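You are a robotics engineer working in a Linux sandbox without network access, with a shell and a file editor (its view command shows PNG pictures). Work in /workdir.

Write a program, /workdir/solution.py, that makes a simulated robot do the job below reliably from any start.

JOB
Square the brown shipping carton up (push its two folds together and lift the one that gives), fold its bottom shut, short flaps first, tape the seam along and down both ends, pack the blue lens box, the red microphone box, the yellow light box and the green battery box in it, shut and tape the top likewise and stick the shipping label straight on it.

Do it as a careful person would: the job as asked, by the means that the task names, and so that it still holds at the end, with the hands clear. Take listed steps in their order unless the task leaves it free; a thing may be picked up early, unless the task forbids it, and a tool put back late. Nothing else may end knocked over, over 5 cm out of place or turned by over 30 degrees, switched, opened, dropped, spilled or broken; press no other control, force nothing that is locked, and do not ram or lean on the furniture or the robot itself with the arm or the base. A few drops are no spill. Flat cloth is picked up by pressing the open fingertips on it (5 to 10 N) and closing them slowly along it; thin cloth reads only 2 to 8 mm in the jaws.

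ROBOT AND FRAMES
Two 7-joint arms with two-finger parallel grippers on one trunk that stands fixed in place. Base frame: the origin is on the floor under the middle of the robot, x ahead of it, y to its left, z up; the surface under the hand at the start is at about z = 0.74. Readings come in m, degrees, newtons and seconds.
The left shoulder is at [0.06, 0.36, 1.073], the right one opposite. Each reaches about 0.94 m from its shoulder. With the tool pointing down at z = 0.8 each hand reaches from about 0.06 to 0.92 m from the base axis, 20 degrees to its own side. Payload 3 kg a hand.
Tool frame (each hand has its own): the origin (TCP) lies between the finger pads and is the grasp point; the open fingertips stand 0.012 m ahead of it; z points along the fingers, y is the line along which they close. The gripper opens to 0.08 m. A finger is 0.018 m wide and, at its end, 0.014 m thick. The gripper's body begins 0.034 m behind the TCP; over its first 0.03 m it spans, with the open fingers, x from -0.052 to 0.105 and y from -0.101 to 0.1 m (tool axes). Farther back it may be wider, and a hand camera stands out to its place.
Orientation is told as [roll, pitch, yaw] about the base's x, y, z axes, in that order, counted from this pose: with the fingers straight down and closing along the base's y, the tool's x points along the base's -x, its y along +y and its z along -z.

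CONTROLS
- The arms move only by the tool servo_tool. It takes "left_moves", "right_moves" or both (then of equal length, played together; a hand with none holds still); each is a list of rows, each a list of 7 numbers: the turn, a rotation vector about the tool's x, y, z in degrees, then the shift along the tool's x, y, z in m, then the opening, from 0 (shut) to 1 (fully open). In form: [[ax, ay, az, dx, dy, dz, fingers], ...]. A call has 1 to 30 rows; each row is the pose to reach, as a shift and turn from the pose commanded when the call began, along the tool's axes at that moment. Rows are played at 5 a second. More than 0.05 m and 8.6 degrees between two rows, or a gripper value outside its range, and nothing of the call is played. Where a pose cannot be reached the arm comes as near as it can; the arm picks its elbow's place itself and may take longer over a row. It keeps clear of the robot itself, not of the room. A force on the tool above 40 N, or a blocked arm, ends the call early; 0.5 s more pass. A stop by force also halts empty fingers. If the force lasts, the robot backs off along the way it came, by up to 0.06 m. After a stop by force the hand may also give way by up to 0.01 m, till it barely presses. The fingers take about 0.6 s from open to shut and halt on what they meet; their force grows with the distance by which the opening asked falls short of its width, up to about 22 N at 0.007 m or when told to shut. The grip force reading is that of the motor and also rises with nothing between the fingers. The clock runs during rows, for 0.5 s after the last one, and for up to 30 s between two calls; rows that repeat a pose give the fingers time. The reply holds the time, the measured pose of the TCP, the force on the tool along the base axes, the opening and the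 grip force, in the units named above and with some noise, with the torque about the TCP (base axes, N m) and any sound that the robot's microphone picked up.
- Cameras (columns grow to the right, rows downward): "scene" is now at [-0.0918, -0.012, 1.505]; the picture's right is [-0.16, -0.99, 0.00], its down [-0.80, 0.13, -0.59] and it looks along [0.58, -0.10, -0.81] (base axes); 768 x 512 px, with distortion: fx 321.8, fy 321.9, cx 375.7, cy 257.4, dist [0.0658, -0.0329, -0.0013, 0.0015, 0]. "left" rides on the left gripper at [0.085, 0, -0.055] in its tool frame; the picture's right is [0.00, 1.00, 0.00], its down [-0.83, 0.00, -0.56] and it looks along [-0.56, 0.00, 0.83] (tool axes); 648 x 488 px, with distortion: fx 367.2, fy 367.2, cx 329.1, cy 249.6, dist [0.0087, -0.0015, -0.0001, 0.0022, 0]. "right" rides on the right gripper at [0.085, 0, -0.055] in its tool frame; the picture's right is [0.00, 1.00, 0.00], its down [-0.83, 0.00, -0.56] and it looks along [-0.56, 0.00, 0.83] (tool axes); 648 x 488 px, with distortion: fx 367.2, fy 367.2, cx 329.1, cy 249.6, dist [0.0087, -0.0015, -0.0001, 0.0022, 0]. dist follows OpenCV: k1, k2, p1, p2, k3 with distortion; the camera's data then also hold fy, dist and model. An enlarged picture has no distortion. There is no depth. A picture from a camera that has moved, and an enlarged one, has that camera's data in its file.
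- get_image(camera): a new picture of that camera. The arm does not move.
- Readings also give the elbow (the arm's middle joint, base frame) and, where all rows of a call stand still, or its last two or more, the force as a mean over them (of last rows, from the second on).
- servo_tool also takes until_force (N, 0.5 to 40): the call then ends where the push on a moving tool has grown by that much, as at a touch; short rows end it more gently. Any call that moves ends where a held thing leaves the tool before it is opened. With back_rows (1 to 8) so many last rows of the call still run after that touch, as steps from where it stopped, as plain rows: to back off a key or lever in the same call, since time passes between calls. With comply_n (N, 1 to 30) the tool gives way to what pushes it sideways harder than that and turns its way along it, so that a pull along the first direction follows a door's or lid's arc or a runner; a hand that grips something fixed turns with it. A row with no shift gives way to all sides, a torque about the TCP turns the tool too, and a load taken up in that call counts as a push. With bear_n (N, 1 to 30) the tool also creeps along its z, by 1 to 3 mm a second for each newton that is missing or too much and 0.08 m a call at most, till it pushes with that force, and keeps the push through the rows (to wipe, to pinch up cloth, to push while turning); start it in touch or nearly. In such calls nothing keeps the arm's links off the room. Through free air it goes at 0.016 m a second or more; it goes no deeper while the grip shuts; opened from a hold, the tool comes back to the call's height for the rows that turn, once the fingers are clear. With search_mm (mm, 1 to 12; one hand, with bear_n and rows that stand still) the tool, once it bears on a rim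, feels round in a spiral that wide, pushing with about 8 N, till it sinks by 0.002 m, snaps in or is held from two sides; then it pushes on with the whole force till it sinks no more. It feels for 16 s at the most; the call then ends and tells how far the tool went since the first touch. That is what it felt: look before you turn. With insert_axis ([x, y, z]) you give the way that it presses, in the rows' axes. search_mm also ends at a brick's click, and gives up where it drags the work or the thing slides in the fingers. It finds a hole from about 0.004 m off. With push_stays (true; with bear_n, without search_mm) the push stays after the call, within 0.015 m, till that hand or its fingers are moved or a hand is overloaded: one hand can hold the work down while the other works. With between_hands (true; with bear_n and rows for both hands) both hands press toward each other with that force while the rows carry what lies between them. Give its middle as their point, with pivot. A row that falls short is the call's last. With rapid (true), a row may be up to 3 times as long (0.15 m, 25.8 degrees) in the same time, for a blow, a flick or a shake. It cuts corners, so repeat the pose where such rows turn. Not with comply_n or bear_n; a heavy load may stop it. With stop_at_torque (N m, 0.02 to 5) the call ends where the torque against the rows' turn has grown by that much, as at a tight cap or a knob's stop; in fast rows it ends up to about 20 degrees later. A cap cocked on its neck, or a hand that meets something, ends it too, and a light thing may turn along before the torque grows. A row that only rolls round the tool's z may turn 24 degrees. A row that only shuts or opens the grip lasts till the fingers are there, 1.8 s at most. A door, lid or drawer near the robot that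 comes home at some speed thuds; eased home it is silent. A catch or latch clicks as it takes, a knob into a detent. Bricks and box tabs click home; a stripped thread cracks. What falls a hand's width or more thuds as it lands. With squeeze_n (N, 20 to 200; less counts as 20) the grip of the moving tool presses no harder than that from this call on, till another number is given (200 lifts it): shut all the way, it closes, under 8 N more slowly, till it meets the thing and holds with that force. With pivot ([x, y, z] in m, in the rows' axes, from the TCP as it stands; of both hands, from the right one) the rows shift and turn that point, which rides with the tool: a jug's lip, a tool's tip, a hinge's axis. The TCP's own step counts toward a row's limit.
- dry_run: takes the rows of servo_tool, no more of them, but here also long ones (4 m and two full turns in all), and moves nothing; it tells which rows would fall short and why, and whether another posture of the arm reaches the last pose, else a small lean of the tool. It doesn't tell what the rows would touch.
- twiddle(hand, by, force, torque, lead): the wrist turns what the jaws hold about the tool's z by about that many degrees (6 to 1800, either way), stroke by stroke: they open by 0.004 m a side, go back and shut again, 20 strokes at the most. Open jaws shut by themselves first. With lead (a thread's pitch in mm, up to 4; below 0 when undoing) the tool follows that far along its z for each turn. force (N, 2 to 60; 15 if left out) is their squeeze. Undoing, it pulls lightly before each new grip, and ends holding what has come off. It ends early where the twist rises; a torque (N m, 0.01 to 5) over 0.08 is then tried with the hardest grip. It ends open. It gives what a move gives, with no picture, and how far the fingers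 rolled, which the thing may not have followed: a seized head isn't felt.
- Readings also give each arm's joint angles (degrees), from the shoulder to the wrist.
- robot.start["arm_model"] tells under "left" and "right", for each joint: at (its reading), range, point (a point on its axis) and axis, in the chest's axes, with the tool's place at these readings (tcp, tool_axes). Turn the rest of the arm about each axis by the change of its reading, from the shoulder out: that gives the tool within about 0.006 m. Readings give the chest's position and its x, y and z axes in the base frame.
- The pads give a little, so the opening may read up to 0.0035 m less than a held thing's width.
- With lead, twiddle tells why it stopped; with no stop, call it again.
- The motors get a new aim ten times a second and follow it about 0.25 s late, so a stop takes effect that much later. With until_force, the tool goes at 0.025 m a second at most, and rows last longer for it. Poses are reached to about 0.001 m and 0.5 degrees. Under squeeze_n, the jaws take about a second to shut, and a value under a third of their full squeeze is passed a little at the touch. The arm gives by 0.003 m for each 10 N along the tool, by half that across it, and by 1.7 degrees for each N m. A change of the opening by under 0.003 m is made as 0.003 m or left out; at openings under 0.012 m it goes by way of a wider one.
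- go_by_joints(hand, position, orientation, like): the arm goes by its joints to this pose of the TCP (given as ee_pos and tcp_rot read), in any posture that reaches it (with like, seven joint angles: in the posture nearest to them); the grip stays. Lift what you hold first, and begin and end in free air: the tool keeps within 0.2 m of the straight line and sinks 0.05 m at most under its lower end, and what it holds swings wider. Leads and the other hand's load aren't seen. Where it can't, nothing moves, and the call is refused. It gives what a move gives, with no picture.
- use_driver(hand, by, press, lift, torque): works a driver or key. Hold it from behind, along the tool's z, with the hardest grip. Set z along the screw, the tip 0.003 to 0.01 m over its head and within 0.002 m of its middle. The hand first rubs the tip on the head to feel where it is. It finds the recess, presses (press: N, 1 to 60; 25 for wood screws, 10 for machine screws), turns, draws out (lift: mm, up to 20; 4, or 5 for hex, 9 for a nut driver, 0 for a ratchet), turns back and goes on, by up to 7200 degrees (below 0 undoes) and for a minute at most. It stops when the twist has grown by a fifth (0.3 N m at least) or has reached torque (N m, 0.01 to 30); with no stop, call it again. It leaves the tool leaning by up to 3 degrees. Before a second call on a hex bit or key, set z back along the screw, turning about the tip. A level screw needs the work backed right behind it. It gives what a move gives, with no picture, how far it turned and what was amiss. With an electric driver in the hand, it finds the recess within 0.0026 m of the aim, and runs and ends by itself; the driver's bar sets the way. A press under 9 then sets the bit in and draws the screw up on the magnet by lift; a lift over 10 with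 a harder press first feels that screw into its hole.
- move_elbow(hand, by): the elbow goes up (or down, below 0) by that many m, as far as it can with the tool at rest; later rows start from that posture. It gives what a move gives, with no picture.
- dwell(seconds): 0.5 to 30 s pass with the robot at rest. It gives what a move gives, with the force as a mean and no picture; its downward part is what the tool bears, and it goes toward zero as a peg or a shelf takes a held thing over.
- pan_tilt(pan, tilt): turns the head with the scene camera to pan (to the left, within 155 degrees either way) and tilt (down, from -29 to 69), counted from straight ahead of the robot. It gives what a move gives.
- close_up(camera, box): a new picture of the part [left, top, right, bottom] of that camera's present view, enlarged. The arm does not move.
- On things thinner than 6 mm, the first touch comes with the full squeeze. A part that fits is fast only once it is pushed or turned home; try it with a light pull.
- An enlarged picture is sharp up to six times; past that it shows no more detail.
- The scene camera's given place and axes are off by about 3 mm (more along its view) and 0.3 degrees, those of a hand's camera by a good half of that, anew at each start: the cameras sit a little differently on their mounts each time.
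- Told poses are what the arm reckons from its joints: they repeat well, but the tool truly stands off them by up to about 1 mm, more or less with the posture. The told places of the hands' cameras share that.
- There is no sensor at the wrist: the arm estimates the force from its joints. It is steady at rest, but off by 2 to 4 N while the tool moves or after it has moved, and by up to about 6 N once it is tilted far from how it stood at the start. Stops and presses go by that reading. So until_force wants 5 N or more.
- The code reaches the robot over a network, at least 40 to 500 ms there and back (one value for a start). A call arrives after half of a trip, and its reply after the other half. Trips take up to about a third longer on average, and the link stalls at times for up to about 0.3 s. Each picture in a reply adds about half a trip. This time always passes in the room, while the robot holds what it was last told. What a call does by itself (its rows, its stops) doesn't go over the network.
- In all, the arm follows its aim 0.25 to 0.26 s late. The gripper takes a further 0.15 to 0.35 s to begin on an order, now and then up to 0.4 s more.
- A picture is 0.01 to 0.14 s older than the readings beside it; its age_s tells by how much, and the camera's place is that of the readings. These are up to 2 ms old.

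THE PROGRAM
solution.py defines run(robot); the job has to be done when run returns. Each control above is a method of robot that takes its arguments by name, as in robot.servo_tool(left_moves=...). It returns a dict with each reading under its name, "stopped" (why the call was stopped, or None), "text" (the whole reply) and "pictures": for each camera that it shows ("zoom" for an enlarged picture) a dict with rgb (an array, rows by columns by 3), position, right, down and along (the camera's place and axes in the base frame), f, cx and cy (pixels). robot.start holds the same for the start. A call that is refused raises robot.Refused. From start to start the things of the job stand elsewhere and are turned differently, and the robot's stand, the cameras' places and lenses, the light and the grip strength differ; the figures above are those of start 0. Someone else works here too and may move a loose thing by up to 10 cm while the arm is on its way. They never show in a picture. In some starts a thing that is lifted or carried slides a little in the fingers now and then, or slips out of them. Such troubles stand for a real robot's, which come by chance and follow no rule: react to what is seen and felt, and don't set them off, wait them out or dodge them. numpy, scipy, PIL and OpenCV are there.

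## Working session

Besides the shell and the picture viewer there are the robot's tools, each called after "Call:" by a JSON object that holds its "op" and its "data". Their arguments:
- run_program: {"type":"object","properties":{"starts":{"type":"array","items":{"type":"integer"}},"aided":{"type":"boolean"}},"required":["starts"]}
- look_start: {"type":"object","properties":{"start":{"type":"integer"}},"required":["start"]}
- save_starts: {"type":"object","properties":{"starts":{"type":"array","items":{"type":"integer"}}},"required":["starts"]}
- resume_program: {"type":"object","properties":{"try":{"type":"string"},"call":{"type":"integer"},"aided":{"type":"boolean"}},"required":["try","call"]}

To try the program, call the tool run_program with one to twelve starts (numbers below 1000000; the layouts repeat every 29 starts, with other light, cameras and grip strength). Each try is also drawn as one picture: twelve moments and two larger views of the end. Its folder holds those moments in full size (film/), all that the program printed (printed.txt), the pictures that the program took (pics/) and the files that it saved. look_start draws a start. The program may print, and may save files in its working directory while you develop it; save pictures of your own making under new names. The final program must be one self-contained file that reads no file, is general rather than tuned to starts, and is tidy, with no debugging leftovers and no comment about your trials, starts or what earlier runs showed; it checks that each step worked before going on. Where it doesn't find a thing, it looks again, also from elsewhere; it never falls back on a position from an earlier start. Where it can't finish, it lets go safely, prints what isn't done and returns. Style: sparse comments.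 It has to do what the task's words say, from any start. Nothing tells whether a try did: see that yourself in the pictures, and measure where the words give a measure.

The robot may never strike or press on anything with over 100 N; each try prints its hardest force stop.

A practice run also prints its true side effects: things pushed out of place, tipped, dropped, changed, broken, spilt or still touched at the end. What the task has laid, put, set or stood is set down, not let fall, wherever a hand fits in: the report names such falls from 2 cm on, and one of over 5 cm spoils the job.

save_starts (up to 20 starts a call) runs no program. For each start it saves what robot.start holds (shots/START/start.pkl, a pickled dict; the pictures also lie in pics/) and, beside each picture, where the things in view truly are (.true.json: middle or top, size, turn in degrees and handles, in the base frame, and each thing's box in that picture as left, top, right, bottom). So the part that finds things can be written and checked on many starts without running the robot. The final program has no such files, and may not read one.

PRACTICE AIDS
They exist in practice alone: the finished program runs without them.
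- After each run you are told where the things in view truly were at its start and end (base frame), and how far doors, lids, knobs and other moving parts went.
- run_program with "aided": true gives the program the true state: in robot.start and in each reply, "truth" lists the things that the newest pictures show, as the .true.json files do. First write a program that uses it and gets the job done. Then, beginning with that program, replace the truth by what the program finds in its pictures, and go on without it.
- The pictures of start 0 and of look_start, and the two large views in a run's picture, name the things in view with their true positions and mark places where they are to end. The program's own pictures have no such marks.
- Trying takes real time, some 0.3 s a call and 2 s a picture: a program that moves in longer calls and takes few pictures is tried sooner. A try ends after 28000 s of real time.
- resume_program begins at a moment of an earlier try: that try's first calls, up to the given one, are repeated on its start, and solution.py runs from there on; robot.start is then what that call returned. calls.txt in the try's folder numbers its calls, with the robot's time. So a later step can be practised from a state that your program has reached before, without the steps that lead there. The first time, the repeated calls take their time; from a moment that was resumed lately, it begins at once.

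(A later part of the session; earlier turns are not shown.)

```bash
cd /workdir && ls && wc -l src/*.py && cat dev/j1.py
```

```text
__pycache__
b.sh
back.json
c1.py
c2.py
cal.py
dev
ds.py
ends.py
final.sh
final_075.py
final_080.py
final_085.py
fitns.py
g1.py
g2.py
g3.py
g4.py
g5.py
ik1.py
ik2.py
ik3.py
ik_sw.py
ik_tape.py
ik_tape2.py
ik_tape3.py
lab_ik.py
lay.py
leaf.py
leaflets.json
lg.sh
m1.py
mk.sh
ov.py
pe.py
pics
runs
sheet.py
shots
solution.py
sq.py
src
src_056
src_061
src_074
st.py
st2.py
start0
sv.py
sv2.py
swiv.py
t1.py
tl.sh
tools.py
tops.py
v
va.sh
virt.py
w2.py
w3.py
worst.py
  328 src/a_rig.py
  293 src/b_view.py
  643 src/d_job.py
  122 src/x_dbg.py
 1386 total

def run(robot):
    job = Job(robot); rig = job.rig
    for a in job.arms: a.g = 0.6
    edge = {a: a.p + a.R @ vec(-0.009, 0, TIP) for a in job.arms}
    d = edge[job.left] - edge[job.right]
    middle = Spot(level((edge[job.left] + edge[job.right]) / 2, TABLE), math.degrees(math.atan2(-d[0], d[1])))
    print(middle, np.linalg.norm(d), diagonal(45) - 0.006, edge[job.left][2], edge[job.right][2])
    def held(spot, angle, height=0.2, tilt=85, roll=90, push=0.003):
        return job.by_folds(spot, angle, push, (height, height), (tilt, tilt), roll)
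    def show(tilt):
        rig.take(robot.get_image(camera='scene'))
        c, l = T(rig, 'C'), T(rig, 'C left wall')
        print(tilt, c['centre'], c['tilt'], l['centre'], l['now'], 'F', job.left.force, job.right.force, [np.round(1000 * (a.at - a.p), 1) for a in job.arms])
    show(45)
    robot.get_image(camera='left'); robot.get_image(camera='right')
    for tilt in (55, 65, 75, 85):
        rig.both(held(middle, 45, tilt=tilt, roll=0), speed=0.05, spin=20)
        show(tilt)
    robot.get_image(camera='left'); robot.get_image(camera='right')
    robot.pan_tilt(pan=150, tilt=-25); robot.get_image(camera='scene')
```

```bash
cd /workdir && cat src/a_rig.py
```

```text
"""Set up, tape, pack, tape and label a shipping carton with two arms."""
import math
from contextlib import contextmanager, suppress
from dataclasses import dataclass, replace
from functools import partial
from itertools import product

import cv2
import numpy as np
from scipy.ndimage import map_coordinates
from scipy.optimize import least_squares
from scipy.spatial.transform import Rotation

UP = np.array([0.0, 0.0, 1.0])
DOWN_POSE = np.diag([-1.0, 1.0, -1.0])
TIP = 0.012
TOUCH = 10
HEAD = np.array([-0.09, 0.0, 1.5])

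TABLE = 0.74
LENGTH, WIDTH, WALL, FLAP, CARD = 0.22, 0.16, 0.101, 0.08, 0.004
HIGH_RIM = TABLE + FLAP + WALL + 0.001  # upside down, standing on its top flaps
LOW_RIM = TABLE + WALL + CARD / 2
GUN_HEIGHT, GUN_HANDLE = 0.779, 0.022
GUN_ROLLER = (0.171, -0.0318)  # ahead of and beside the grasp point
LABEL_SIZE, LABEL_HEIGHT, LABEL_END = (0.114, 0.076), 0.825, 0.038
TRAY_FLOOR = 0.744


class Failed(Exception):
    pass


def check(condition, otherwise):
    if not condition:
        raise Failed(otherwise)


def vec(*a):
    return np.array(a, float)


def unit(v):
    return np.asarray(v, float) / np.linalg.norm(v)


def sin(deg):
    return math.sin(math.radians(deg))


def cos(deg):
    return math.cos(math.radians(deg))


def heading(deg):
    return vec(cos(deg), sin(deg), 0.0)


def wrapped(deg, period=360.0):
    return (deg + period / 2) % period - period / 2


def level(p, z):
    return vec(p[0], p[1], z)


def turn(axis, deg):
    return Rotation.from_rotvec(unit(axis) * math.radians(deg)).as_matrix()


def rotvec(R):
    return np.degrees(Rotation.from_matrix(R).as_rotvec())


def axes(z, y):
    return np.column_stack([np.cross(y, z), y, z])


def leaning(out, tilt, camera=None):
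    """A downward hand whose wrist leans toward out; its camera is on that side unless told."""
    camera = out if camera is None else camera
    return turn(np.cross(UP, out), tilt) @ axes(-UP, np.cross(camera, UP))


def raised(poses, dz):
    return {a: (p[0] + dz * UP,) + tuple(p[1:]) for a, p in poses.items()}


@dataclass
class Spot:
    """Where a thing is and which way it is turned."""
    at: np.ndarray
    yaw: float

    @property
    def ahead(self):
        return heading(self.yaw)

    @property
    def left(self):
        return heading(self.yaw + 90)

    def apart(self, other):
        return float(np.linalg.norm((self.at - other.at)[:2]))

    def toward(self, other, part):
        return replace(self, at=self.at + (other.at - self.at) * part, yaw=self.yaw + (other.yaw - self.yaw) * part)

    def since(self, other):
        """The change from another spot, in millimetres and degrees."""
        return vec(*1000 * (self.at - other.at)[:2], self.yaw - other.yaw)

    def changed(self, by):
        return replace(self, at=self.at + level(by, 0) / 1000, yaw=self.yaw + by[2])


@dataclass
class Box(Spot):
    """The standing carton: the middle of its upper rim, its seam heading away from the robot.

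    flaps: how far the left, right, far and near flap are folded inward.
    """
    flaps: tuple = (0.0, 0.0, 0.0, 0.0)
    shear: float = 0.0

    def since(self, other):
        return vec(*super().since(other), self.shear - other.shear)

    def changed(self, by):
        return replace(super().changed(by), shear=self.shear + by[3])


@dataclass
class Lying(Spot):
    """A small box: the middle of its underside, and its length, width and height as it lies."""
    size: tuple = ()


@dataclass
class Item:
    """One of the goods, where its underside is let go in the carton, and how the hand leans and tips there."""
    name: str
    colour: str
    size: tuple
    by_ends: bool
    place: tuple
    lean: float
    tip: float = 0.0

    def grip(self, spot):
        return spot.size[0 if self.by_ends else 1]


# The hand fits only along the carton's middle, so the first box is tipped toward one end
# and the last two are laid on the second.
ITEMS = (Item("blue lens box", "blue", (0.058, 0.058, 0.044), False, (-0.040, 0.012, 0.017), 25, 35),
         Item("red microphone box", "red", (0.100, 0.044, 0.032), False, (0.004, -0.004, 0.010), 22),
         Item("yellow light box", "yellow", (0.085, 0.052, 0.030), False, (0.002, 0.028, 0.042), 25),
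         Item("green battery box", "green", (0.066, 0.044, 0.028), True, (0.000, -0.041, 0.042), -5))


class Arm:
    """An arm's readings (at, rot, force, width) and its commanded pose (p, R, g)."""

    def __init__(self, name, side, start):
        self.name, self.side = name, side
        self.model = {key: np.array(value, float) for key, value in start["arm_model"][name].items()}
        self.chest, self.chest_axes = np.array(start["chest position"]), np.array(start["chest axes"]).T

    def read(self, reply):
        self.at = np.array(reply[self.name + "_ee_pos"], float)
        self.rot = Rotation.from_euler("xyz", reply[self.name + "_tcp_rot"], degrees=True).as_matrix() @ DOWN_POSE
        self.force = np.array(reply[self.name + "_wrist_force"], float)
        self.width = float(reply[self.name + "_gripper_width"])
        self.joints = np.array(reply[self.name + "_joint angles"], float)

    def sync(self):
        self.p, self.R = self.at.copy(), self.rot.copy()

    def forward(self, joints):
        """The tool's place and axes at these joint angles, and its Jacobian."""
        R, t, points, spins = self.chest_axes, self.chest, [], []
        for point, axis, change in zip(self.model["point"], self.model["axis"], joints - self.model["at"]):
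            points.append(R @ point + t)
            spins.append(R @ unit(axis))
            R = R @ turn(axis, change)
            t = points[-1] - R @ point
        at = R @ self.model["tcp"] + t
        return at, R @ self.model["tool_axes"].T, np.hstack([np.cross(spins, at - np.array(points)), spins]).T

    def posture(self, twist):
        """Joint angles for the commanded pose with the upper arm twisted so far and the wrist bent, or None."""
        now, free = self.joints, [0, 1, 3, 4, 5, 6]
        for roll in (now[4], 90, -90):
            q = vec(wrapped(now[0] + now[2] - twist), now[1] * cos(now[2] - twist), twist, now[3], roll, max(30, now[5]), now[6] + now[4] - roll)
            for _ in range(50):
                q = np.clip(q, *(self.model["range"] + (2, -2)).T)
                at, rot, J = self.forward(q)
                error, J = np.concatenate([self.p - at, np.radians(rotvec(self.R @ rot.T))]), J[:, free]
                if np.linalg.norm(error) < 5e-4 and q[5] > 0:
                    return q
                step = J.T @ np.linalg.solve(J @ J.T + 1e-5 * np.eye(6), error)
                q[free] += np.degrees(step) * 0.3 / max(0.3, np.abs(step).max())
        return None


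class Rig:
    """Both arms, moved through waypoints in the base frame."""

    def __init__(self, robot):
        self.robot = robot
        self.left, self.right = self.arms = Arm("left", 1, robot.start), Arm("right", -1, robot.start)
        self.heard = []
        self.mounts = {}
        self.take(robot.start)
        for arm in self.arms:
            arm.sync()
            arm.g = min(1.0, arm.width / 0.08)

    def take(self, reply):
        if "left_ee_pos" in reply:
            for arm in self.arms:
                arm.read(reply)
        return reply

    def move(self, paths, speed=0.2, spin=40.0, hold=0, slack=0.006, may_stop=False, **options):
        """Play waypoints (place, axes, opening; None keeps) for one or both arms."""
        now = {arm: (arm.p, arm.R, arm.g) for arm in paths}
        rows = []
        for i in range(max(map(len, paths.values()))):
            goal, steps = {}, 1
            for arm, path in paths.items():
                point = (tuple(path[i] if i < len(path) else ()) + (None,) * 3)[:3]
                p, R, _ = goal[arm] = tuple(old if new is None else new for new, old in zip(point, now[arm]))
                seconds = max(np.linalg.norm(p - now[arm][0]) / speed, np.linalg.norm(rotvec(R @ now[arm][1].T)) / spin)
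                steps = max(steps, math.ceil(5 * seconds - 1e-6))
            rows += [{arm: self.between(now[arm], goal[arm], k / steps) for arm in paths} for k in range(1, steps + 1)]
            now = goal
        rows += [now] * hold
        size = math.ceil(len(rows) / math.ceil(len(rows) / 30))
        for first in range(0, len(rows), size):
            why = self.play(rows[first:first + size], slack, options)
            if why and not may_stop:
                raise Failed(why)
            if why:
                return why
        return None

    @staticmethod
    def between(a, b, part):
        spin = Rotation.from_matrix(b[1] @ a[1].T).as_rotvec()
        return a[0] + (b[0] - a[0]) * part, Rotation.from_rotvec(spin * part).as_matrix() @ a[1], b[2]

    def play(self, rows, slack, options):
        moves = {}
        for arm in rows[0]:
            moves[arm.name + "_moves"] = [[round(float(v), 5) for v in (*rotvec(arm.R.T @ R), *(arm.R.T @ (p - arm.p)), g)]
                                          for p, R, g in (row[arm] for row in rows)]
        try:
            reply = self.take(self.robot.servo_tool(**moves, **options))
        except self.robot.Refused as why:
            raise Failed(why) from why
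        self.heard += [line for line in reply["text"].split("\n") if line.startswith("heard")]
        why = reply["stopped"]
        for arm, pose in rows[-1].items():
            arm.p, arm.R, arm.g = pose
            if reply["stopped"] or arm.name + " hand out of reach" in reply["text"]:
                arm.sync()
                if np.linalg.norm(arm.p - pose[0]) > slack:
                    why = why or "the %s hand could not reach its goal" % arm.name
        return why

    def both(self, *poses, **options):
        return self.move({arm: [pose[arm] for pose in poses] for arm in poses[0]}, **options)

    def go(self, arm, *path, **options):
        return self.move({arm: list(path)}, **options)

    def grip(self, arm, opening):
        self.go(arm, (None, None, min(1.0, opening / 0.08)), hold=4)

    def ready(self, *poses, twist=0.0, **options):
        """Go through free air, then bring each elbow up (twist 0) or outward for the work that follows."""
        self.both(*poses, hold=1, slack=0.05, **options)
        for arm, pose in poses[-1].items():
            short = np.linalg.norm(pose[0] - arm.at) > 0.003
            if short or abs(arm.joints[2] - twist) > 15 or arm.joints[5] < 0:
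                arm.p, arm.R = pose[:2]
                like = arm.posture(twist)
                angles = Rotation.from_matrix(arm.R @ DOWN_POSE).as_euler("xyz", degrees=True)
                with suppress(self.robot.Refused):
                    if like is not None:
                        self.take(self.robot.go_by_joints(hand=arm.name, position=arm.p.tolist(), orientation=angles.tolist(), like=like.tolist()))
                if np.linalg.norm(arm.p - arm.at) > 0.003:
                    arm.sync()

    def bear(self, poses, force):
        """Come down on something, and on until the hands press with about that force."""
        free = {arm: arm.force[2] for arm in poses}
        self.both(raised(poses, 0.01), speed=0.06)
        self.both(poses, speed=0.015, hold=1)
        for last in (False, False, False, False, True):
            missing = {arm: force - arm.force[2] + free[arm] for arm in poses}
            if last or max(map(abs, missing.values())) < 3:
                break
            self.both({arm: (arm.p - np.clip(0.0004 * lack, -0.004, 0.003) * UP,) for arm, lack in missing.items()}, speed=0.015, hold=1)
        check(max(missing.values()) < 0.6 * force, "there is nothing under the hand")

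    def hears(self, sound):
        return any(sound in line for line in self.heard)

    def picture(self, camera):
        view = View(self.take(self.robot.get_image(camera=camera))["pictures"][camera])
        view.at += view.R @ self.mounts.get(camera, np.zeros(3))
        return view

    def calibrate(self):
        self.mounts = {}
        self.mounts = {arm.name: mount_error(self.picture(arm.name)) for arm in self.arms}

    def head_view(self, point, radius):
        """Turn the head to a point and take a close-up of what lies round it."""
        x, y, z = point - HEAD
        self.take(self.robot.pan_tilt(pan=math.degrees(math.atan2(y, x)), tilt=min(69.0, math.degrees(math.atan2(-z, math.hypot(x, y))))))
        frame = [int(round(v)) for v in self.picture("scene").frame(point, radius)]
        return View(self.take(self.robot.close_up(camera="scene", box=frame))["pictures"]["zoom"])
```

```bash
cd /workdir && cat src/b_view.py
```

```text
# Hue, its tolerance (degrees) and strength, in the plane of log(red/green) and log(green/blue).
COLOURS = {"card": (56, 18, 0.35), "red": (3, 22, 0.7), "yellow": (80, 11, 0.85), "green": (146, 35, 0.7), "blue": (238, 30, 0.62)}
# Where the dark pad of an open finger meets its light shell, in the axes of the hand's camera.
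PAD_RIM = np.array([[0.0495, 0.0268, 0.0967], [0.0496, 0.0351, 0.0846], [0.0490, 0.0497, 0.0951]])


class View:
    """A picture with its camera."""

    def __init__(self, picture):
        self.rgb = np.ascontiguousarray(picture["rgb"][..., :3])
        self.size = vec(*self.rgb.shape[1::-1])
        self.at = np.array(picture["position"], float)
        u, _, vt = np.linalg.svd(np.column_stack([picture["right"], picture["down"], picture["along"]]))
        self.R = u @ vt
        self.f = vec(picture["f"], picture.get("fy") or picture["f"])
        self.centre = vec(picture["cx"], picture["cy"])
        self.dist = np.zeros(5) if picture.get("dist") is None else np.array(picture["dist"], float)
        logs = np.log(cv2.GaussianBlur(self.rgb.astype(np.float32), (0, 0), 0.7) + 6)
        ratios = logs[..., :2] - logs[..., 1:]
        grey = (np.abs(ratios).max(-1) < 0.2) & (logs[..., 1] >= np.median(logs[..., 1]))
        if not grey.any():
            grey = ~grey
        ratios = self.ratios = ratios - np.median(ratios[grey], 0)
        self.hue = np.degrees(np.arctan2(ratios[..., 1], ratios[..., 0]))
        self.chroma = np.linalg.norm(ratios, axis=-1)
        self.bright = np.exp(logs[..., 1] - np.median(logs[..., 1][grey]))

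    def pixels(self, points):
        c = (np.asarray(points, float) - self.at) @ self.R
        depth = np.maximum(c[..., 2], 1e-6)
        x, y = np.clip(c[..., 0] / depth, -1.6, 1.6), np.clip(c[..., 1] / depth, -1.6, 1.6)
        k1, k2, p1, p2, k3 = self.dist
        r2 = x * x + y * y
        k = 1 + r2 * (k1 + r2 * (k2 + r2 * k3))
        u = x * k + 2 * p1 * x * y + p2 * (r2 + 2 * x * x)
        v = y * k + p1 * (r2 + 2 * y * y) + 2 * p2 * x * y
        return np.stack([u, v], -1) * self.f + self.centre

    def scale(self, point):
        """Pixels per metre at a point."""
        return self.f[1] / max(0.05, (point - self.at) @ self.R[:, 2])

    def frame(self, point, radius):
        """The part of the picture round a point, for a close-up."""
        half = self.size * min(0.5, radius * self.scale(point) / self.size[1])
        middle = np.clip(self.pixels(point), half, self.size - half)
        return [*(middle - half), *(middle + half)]

    def tint(self, colour):
        """How far each pixel has a colour, from 0 to 1."""
        if colour == "white":
            return np.clip((self.bright - 0.55) / 0.25, 0, 1) * np.clip((0.24 - self.chroma) / 0.12, 0, 1)
        hue, tolerance, strength = COLOURS[colour]
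        return np.clip(2 * self.chroma / strength - 0.5, 0, 1) * (np.abs(wrapped(self.hue - hue)) < tolerance)

    def patch(self, image, points):
        pixels = self.pixels(points)
        return sample(image, pixels) * ((pixels > 0) & (pixels < self.size - 1)).all(-1)

    def silhouette(self, parts):
        body = np.zeros(self.hue.shape, np.float32)
        for part in parts:
            cv2.fillConvexPoly(body, cv2.convexHull(np.round(self.pixels(part) * 16).astype(np.int32)), 1, shift=4)
        return body

    def outline(self, parts, step):
        """Points on the outline of a union of convex parts, as weights on their corners, and its outward normals."""
        corners = self.pixels(np.vstack(parts))
        weights, normals, first, each = [], [], 0, np.eye(len(corners))
        for part in parts:
            hull = first + cv2.convexHull(corners[first:first + len(part)].astype(np.float32), returnPoints=False)[:, 0]
            first += len(part)
            for i, j in zip(hull, np.roll(hull, -1)):
                edge = corners[j] - corners[i]
                count = round(np.linalg.norm(edge) / step)
                for t in (np.arange(count) + 0.5) / max(1, count):
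                    weights.append(each[i] * (1 - t) + each[j] * t)
                    normals.append(unit(vec(edge[1], -edge[0])))
        weights, normals = np.reshape(weights, (-1, len(corners))), np.reshape(normals, (-1, 2))
        points = self.pixels(weights @ np.vstack(parts))
        keep = ((points > 4) & (points < self.size - 5)).all(1)
        keep &= sample(self.silhouette(parts), points + 2.5 * normals) < 0.3
        return weights[keep], normals[keep]


def sample(image, pixels):
    return map_coordinates(image, [pixels[..., 1], pixels[..., 0]], order=1, mode="nearest")


def mount_error(view):
    """How far a hand's camera stands off its told place, along its own axes, judged by where it sees the open fingers."""
    rim = np.vstack([np.linspace(a, b, 12)[1:-1] for a, b in zip(PAD_RIM, PAD_RIM[1:])])
    rim = np.vstack([rim, rim * (-1, 1, 1)])
    outward, shade, error = np.sign(rim) * (1, 0, 0), np.log(view.bright), np.zeros(3)
    for step in (0.0015, 0.0005, 0.0002):
        options = error + step * np.array(list(product(range(-4, 5), range(-4, 5), range(-8, 9))))
        shell, pad = (sample(shade, view.pixels(view.at + (rim + side * max(step, 0.0003) * outward - options[:, None]) @ view.R.T)) for side in (1, -1))
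        error = options[np.argmax(np.minimum(shell - pad, 1.2).sum(1))]
    return error


def grid(spot, ahead, left, up=(0.0,)):
    """All points at these distances from a spot."""
    a, b, c = (v[..., None] for v in np.meshgrid(ahead, left, up, indexing="ij"))
    return spot.at + a * spot.ahead + b * spot.left + c * UP


def block(spot, ahead, left, up):
    return grid(spot, ahead, left, up).reshape(-1, 3)


def disc(centre, radius, up):
    return np.array([centre + radius * heading(a) + z * UP for a in range(0, 360, 15) for z in up])


def both_ways(length):
    return -length / 2, length / 2


def flat_shape(spot):
    end, width = (LENGTH + WIDTH) / 2 - CARD, both_ways(WALL + 2 * FLAP)
    return [block(spot, both_ways(WALL), both_ways(LENGTH + WIDTH), (0, 0.01)), block(spot, width, (-end, end), (0, 0.006)),
            block(spot, width, (-end, LENGTH - 2 * CARD - end), (0.01, 0.014))]


def gun_shape(spot):
    return [block(spot, (-0.123, 0.012), both_ways(GUN_HANDLE), (-0.013, 0.013)),
            disc(spot.at + 0.0663 * spot.ahead + 0.027 * spot.left, 0.036, (0.024, 0.026))]


def label_shape(spot):
    return [block(spot, *map(both_ways, LABEL_SIZE), (0.0,))]


def item_shape(spot):
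    return [block(spot, *map(both_ways, spot.size[:2]), (0, spot.size[2]))]


def carton_shape(box):
    ahead, across = box.ahead, heading(box.yaw + 90 + box.shear)
    parts = [np.array([level(box.at + x * ahead + y * across, z) for x in both_ways(LENGTH + CARD)
                       for y in both_ways(WIDTH + CARD) for z in (TABLE, box.at[2] - CARD / 2)])]
    sides = (across, ahead, WIDTH, LENGTH - 2 * CARD, 0), (ahead, across, LENGTH, WIDTH - 2.5 * CARD, CARD)
    for (out, along, span, width, drop), angles in zip(sides, (box.flaps[:2], box.flaps[2:])):
        for sign, angle in zip((1, -1), angles):
            crease = box.at + sign * out * (span + CARD) / 2 - drop * UP
            rise, face = UP * cos(angle) - sign * out * sin(angle), sign * out * cos(angle) + UP * sin(angle)
            parts.append(np.array([crease + r * rise + w * along + t * face for r in (0, FLAP) for w in both_ways(width) for t in both_ways(CARD)]))
    return parts


def with_flaps(views, box):
    """The carton with each flap at the angle that best fills the card's colour in the pictures."""
    gains = [2 * view.tint("card") - 1 for view in views]
    for i in range(4):
        options = [replace(box, flaps=(*box.flaps[:i], angle, *box.flaps[i + 1:])) for angle in (box.flaps[i], *range(-60, 91, 6))]
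        cover = [sum((gain * view.silhouette(carton_shape(option))).sum() for view, gain in zip(views, gains))
                 - 200 * (option.flaps[i] != box.flaps[i]) for option in options]
        box = options[np.argmax(cover)]
    return box


@dataclass
class Model:
    """A thing's colour and convex parts; print narrower than gaps is taken for its colour."""
    name: str
    colour: str
    shape: object
    area: float
    gaps: float = 0.0
    period: float = 180.0

    def tint(self, view, point):
        size = 2 * round(self.gaps * view.scale(point) / 2) + 1
        return cv2.morphologyEx(view.tint(self.colour).astype(np.float32), cv2.MORPH_CLOSE, np.ones((size, size), np.uint8))

    def edges(self, view, tint, spot, reach):
        """For points on the model's outline, where the colour ends, within reach pixels."""
        parts = self.shape(spot)
        weights, normals = view.outline(parts, max(3.0, 0.025 * math.sqrt(self.area) * view.scale(spot.at)))
        points = view.pixels(weights @ np.vstack(parts))
        offsets, half = np.linspace(-1.5 * reach, 1.5 * reach, 61), 10
        total = np.cumsum(sample(tint, points[:, None] + offsets[:, None] * normals[:, None]), 1)
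        drop = (2 * total[:, half:-half] - total[:, :-2 * half] - total[:, 2 * half:]) / half
        offsets = offsets[half:-half] + reach / 40
        best = np.argmax(drop - 0.1 * np.abs(offsets) / reach, 1)
        found = (drop[np.arange(len(best)), best] > 0.45) & (np.abs(offsets[best]) < 0.95 * reach)
        return weights[found], normals[found], (points + offsets[best, None] * normals)[found], len(found)

    def fit(self, views, guess):
        """The pose that lays the model's outline on the colour's edges, and the share of the outline that lies there."""
        tints, spot = [self.tint(view, guess.at) for view in views], guess
        size = math.sqrt(self.area) * views[0].scale(guess.at)
        close = 1.5 + 0.01 * size
        for reach in np.geomspace(max(8.0, size / 4), 1.5 * close, 6):
            edges = [self.edges(view, tint, spot, reach) for view, tint in zip(views, tints)]
            if sum(len(e[0]) for e in edges) < 12:
                return guess, 0.0

            def misses(change):
                corners = np.vstack(self.shape(guess.changed(change)))
                gaps = [((view.pixels(w @ corners) - p) * n).sum(1) for view, (w, n, p, _) in zip(views, edges)]
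                return np.concatenate(gaps + [0.01 * reach * change])

            change = least_squares(misses, spot.since(guess), loss="cauchy", f_scale=reach / 4, max_nfev=8).x
            spot = guess.changed(change)
        return spot, (np.abs(misses(change)[:-len(change)]) < close).sum() / sum(e[3] for e in edges)

    def blobs(self, view, guess, radius):
        """Patches of the colour round a guess that have about the thing's size, the nearest first."""
        cell, span = 0.003, np.arange(-radius, radius, 0.003)
        points = grid(guess, span, span)[:, :, 0]
        mask = view.patch(self.tint(view, guess.at), points) > 0.5
        _, _, stats, middles = cv2.connectedComponentsWithStats(mask.astype(np.uint8))
        spots = [replace(guess, at=points[round(row), round(column)]) for size, (column, row) in zip(stats[1:, 4], middles[1:])
                 if 0.4 < size * cell ** 2 / self.area < 4]
        return sorted(spots, key=guess.apart)

    def find(self, views, guess, radius=0.2):
        """The thing at or round a guess, or None."""
        best = self.fit(views, guess)
        if best[1] < 0.8:
            for start, angle in product(self.blobs(views[0], guess, radius + math.sqrt(self.area))[:4], (0, 30, -30, 60, -60, 90)):
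                best = max(best, self.fit(views, replace(start, yaw=start.yaw + angle)), key=lambda fit: fit[1] - fit[0].apart(guess) / 4)
                if best[1] >= 0.8:
                    break
        self.score = best[1]
        return replace(best[0], yaw=wrapped(best[0].yaw, self.period)) if best[1] >= 0.55 else None


class CartonModel(Model):
    def fit(self, views, guess):
        return super().fit(views, with_flaps(views, super().fit(views, guess)[0]))


class GunModel(Model):
    def blobs(self, view, guess, radius):
        """Each patch may be the handle or the hub."""
        offsets = [level(part.mean(0) - guess.at, 0) for part in self.shape(guess)]
        return [replace(spot, at=spot.at - offset) for spot in super().blobs(view, guess, radius) for offset in offsets]


class ItemModel(Model):
    def fit(self, views, guess):
        """As it lay before, or else rolled onto its side."""
        length, width, height = guess.size
        same = super().fit(views, guess)
        rolled = super().fit(views, replace(guess, size=(length, height, width))) if same[1] < 0.85 else same
        return rolled if rolled[1] > max(0.75, same[1] + 0.15) else same

    def find(self, views, guess, radius=0.2):
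        spot = super().find(views, guess, radius)
        return replace(spot, yaw=wrapped(spot.yaw, 90)) if spot and spot.size[0] == spot.size[1] else spot


def item_model(item):
    return ItemModel(item.name, item.colour, item_shape, item.size[0] * item.size[1], 0.016)


FLAT = Model("flat carton", "card", flat_shape, 0.1)
CARTON = CartonModel("carton", "card", carton_shape, 0.06)
GUN = GunModel("tape gun", "red", gun_shape, 0.005, period=360)
LABEL = Model("label", "white", label_shape, 0.0087, 0.012)


def backstop(view, bench):
    """How far ahead the bench is free: the foot of the leaflet lies just under its lowest drawing."""
    ahead = np.arange(0.13, 0.36, 0.003)
    brown = (view.patch(view.tint("card") * (view.chroma > 0.29), grid(bench, ahead, np.arange(-0.2, 0.2, 0.003))[:, :, 0]) > 0.5).sum(1) > 2
    brown[:np.argmin(brown)] = False
    return ahead[np.argmax(brown)] - 0.025 if brown.any() else 0.3


def tape_cover(view, box, end):
    """How much of half the seam, and of the wall under its end, differs in colour from the card beside it."""
    def cover(ahead, up):
        seam, beside = (np.median([view.patch(view.ratios[..., i], grid(box, end * ahead, left, up)) for i in (0, 1)], 2)
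                        for left in ((-0.014, -0.007, 0.007, 0.014), (-0.05, -0.04, 0.04, 0.05)))
        return (np.linalg.norm(seam - beside, axis=0) > 0.04).mean()

    return cover(np.arange(0, LENGTH / 2 - 0.005, 0.004), (0.002,)), cover(vec((LENGTH + CARD) / 2), -np.arange(0.012, 0.05, 0.004))


def is_packed(views, box, item):
    points = grid(box, np.arange(-0.1, 0.1, 0.003), np.arange(-0.07, 0.07, 0.003), (TABLE + item.place[2] + item.size[2] - box.at[2],))
    return max(view.patch(view.tint(item.colour), points).sum() for view in views) * 0.003 ** 2 > 0.2 * item.size[0] * item.size[1]


def handle_widths(view):
    """How wide the held tape gun's handle looks, near the camera and near the fingers."""
    middle = round(view.centre[0])
    return np.median((view.tint("red")[:320, middle - 130:middle + 130] > 0.5).sum(1).reshape(2, -1), 1)
```

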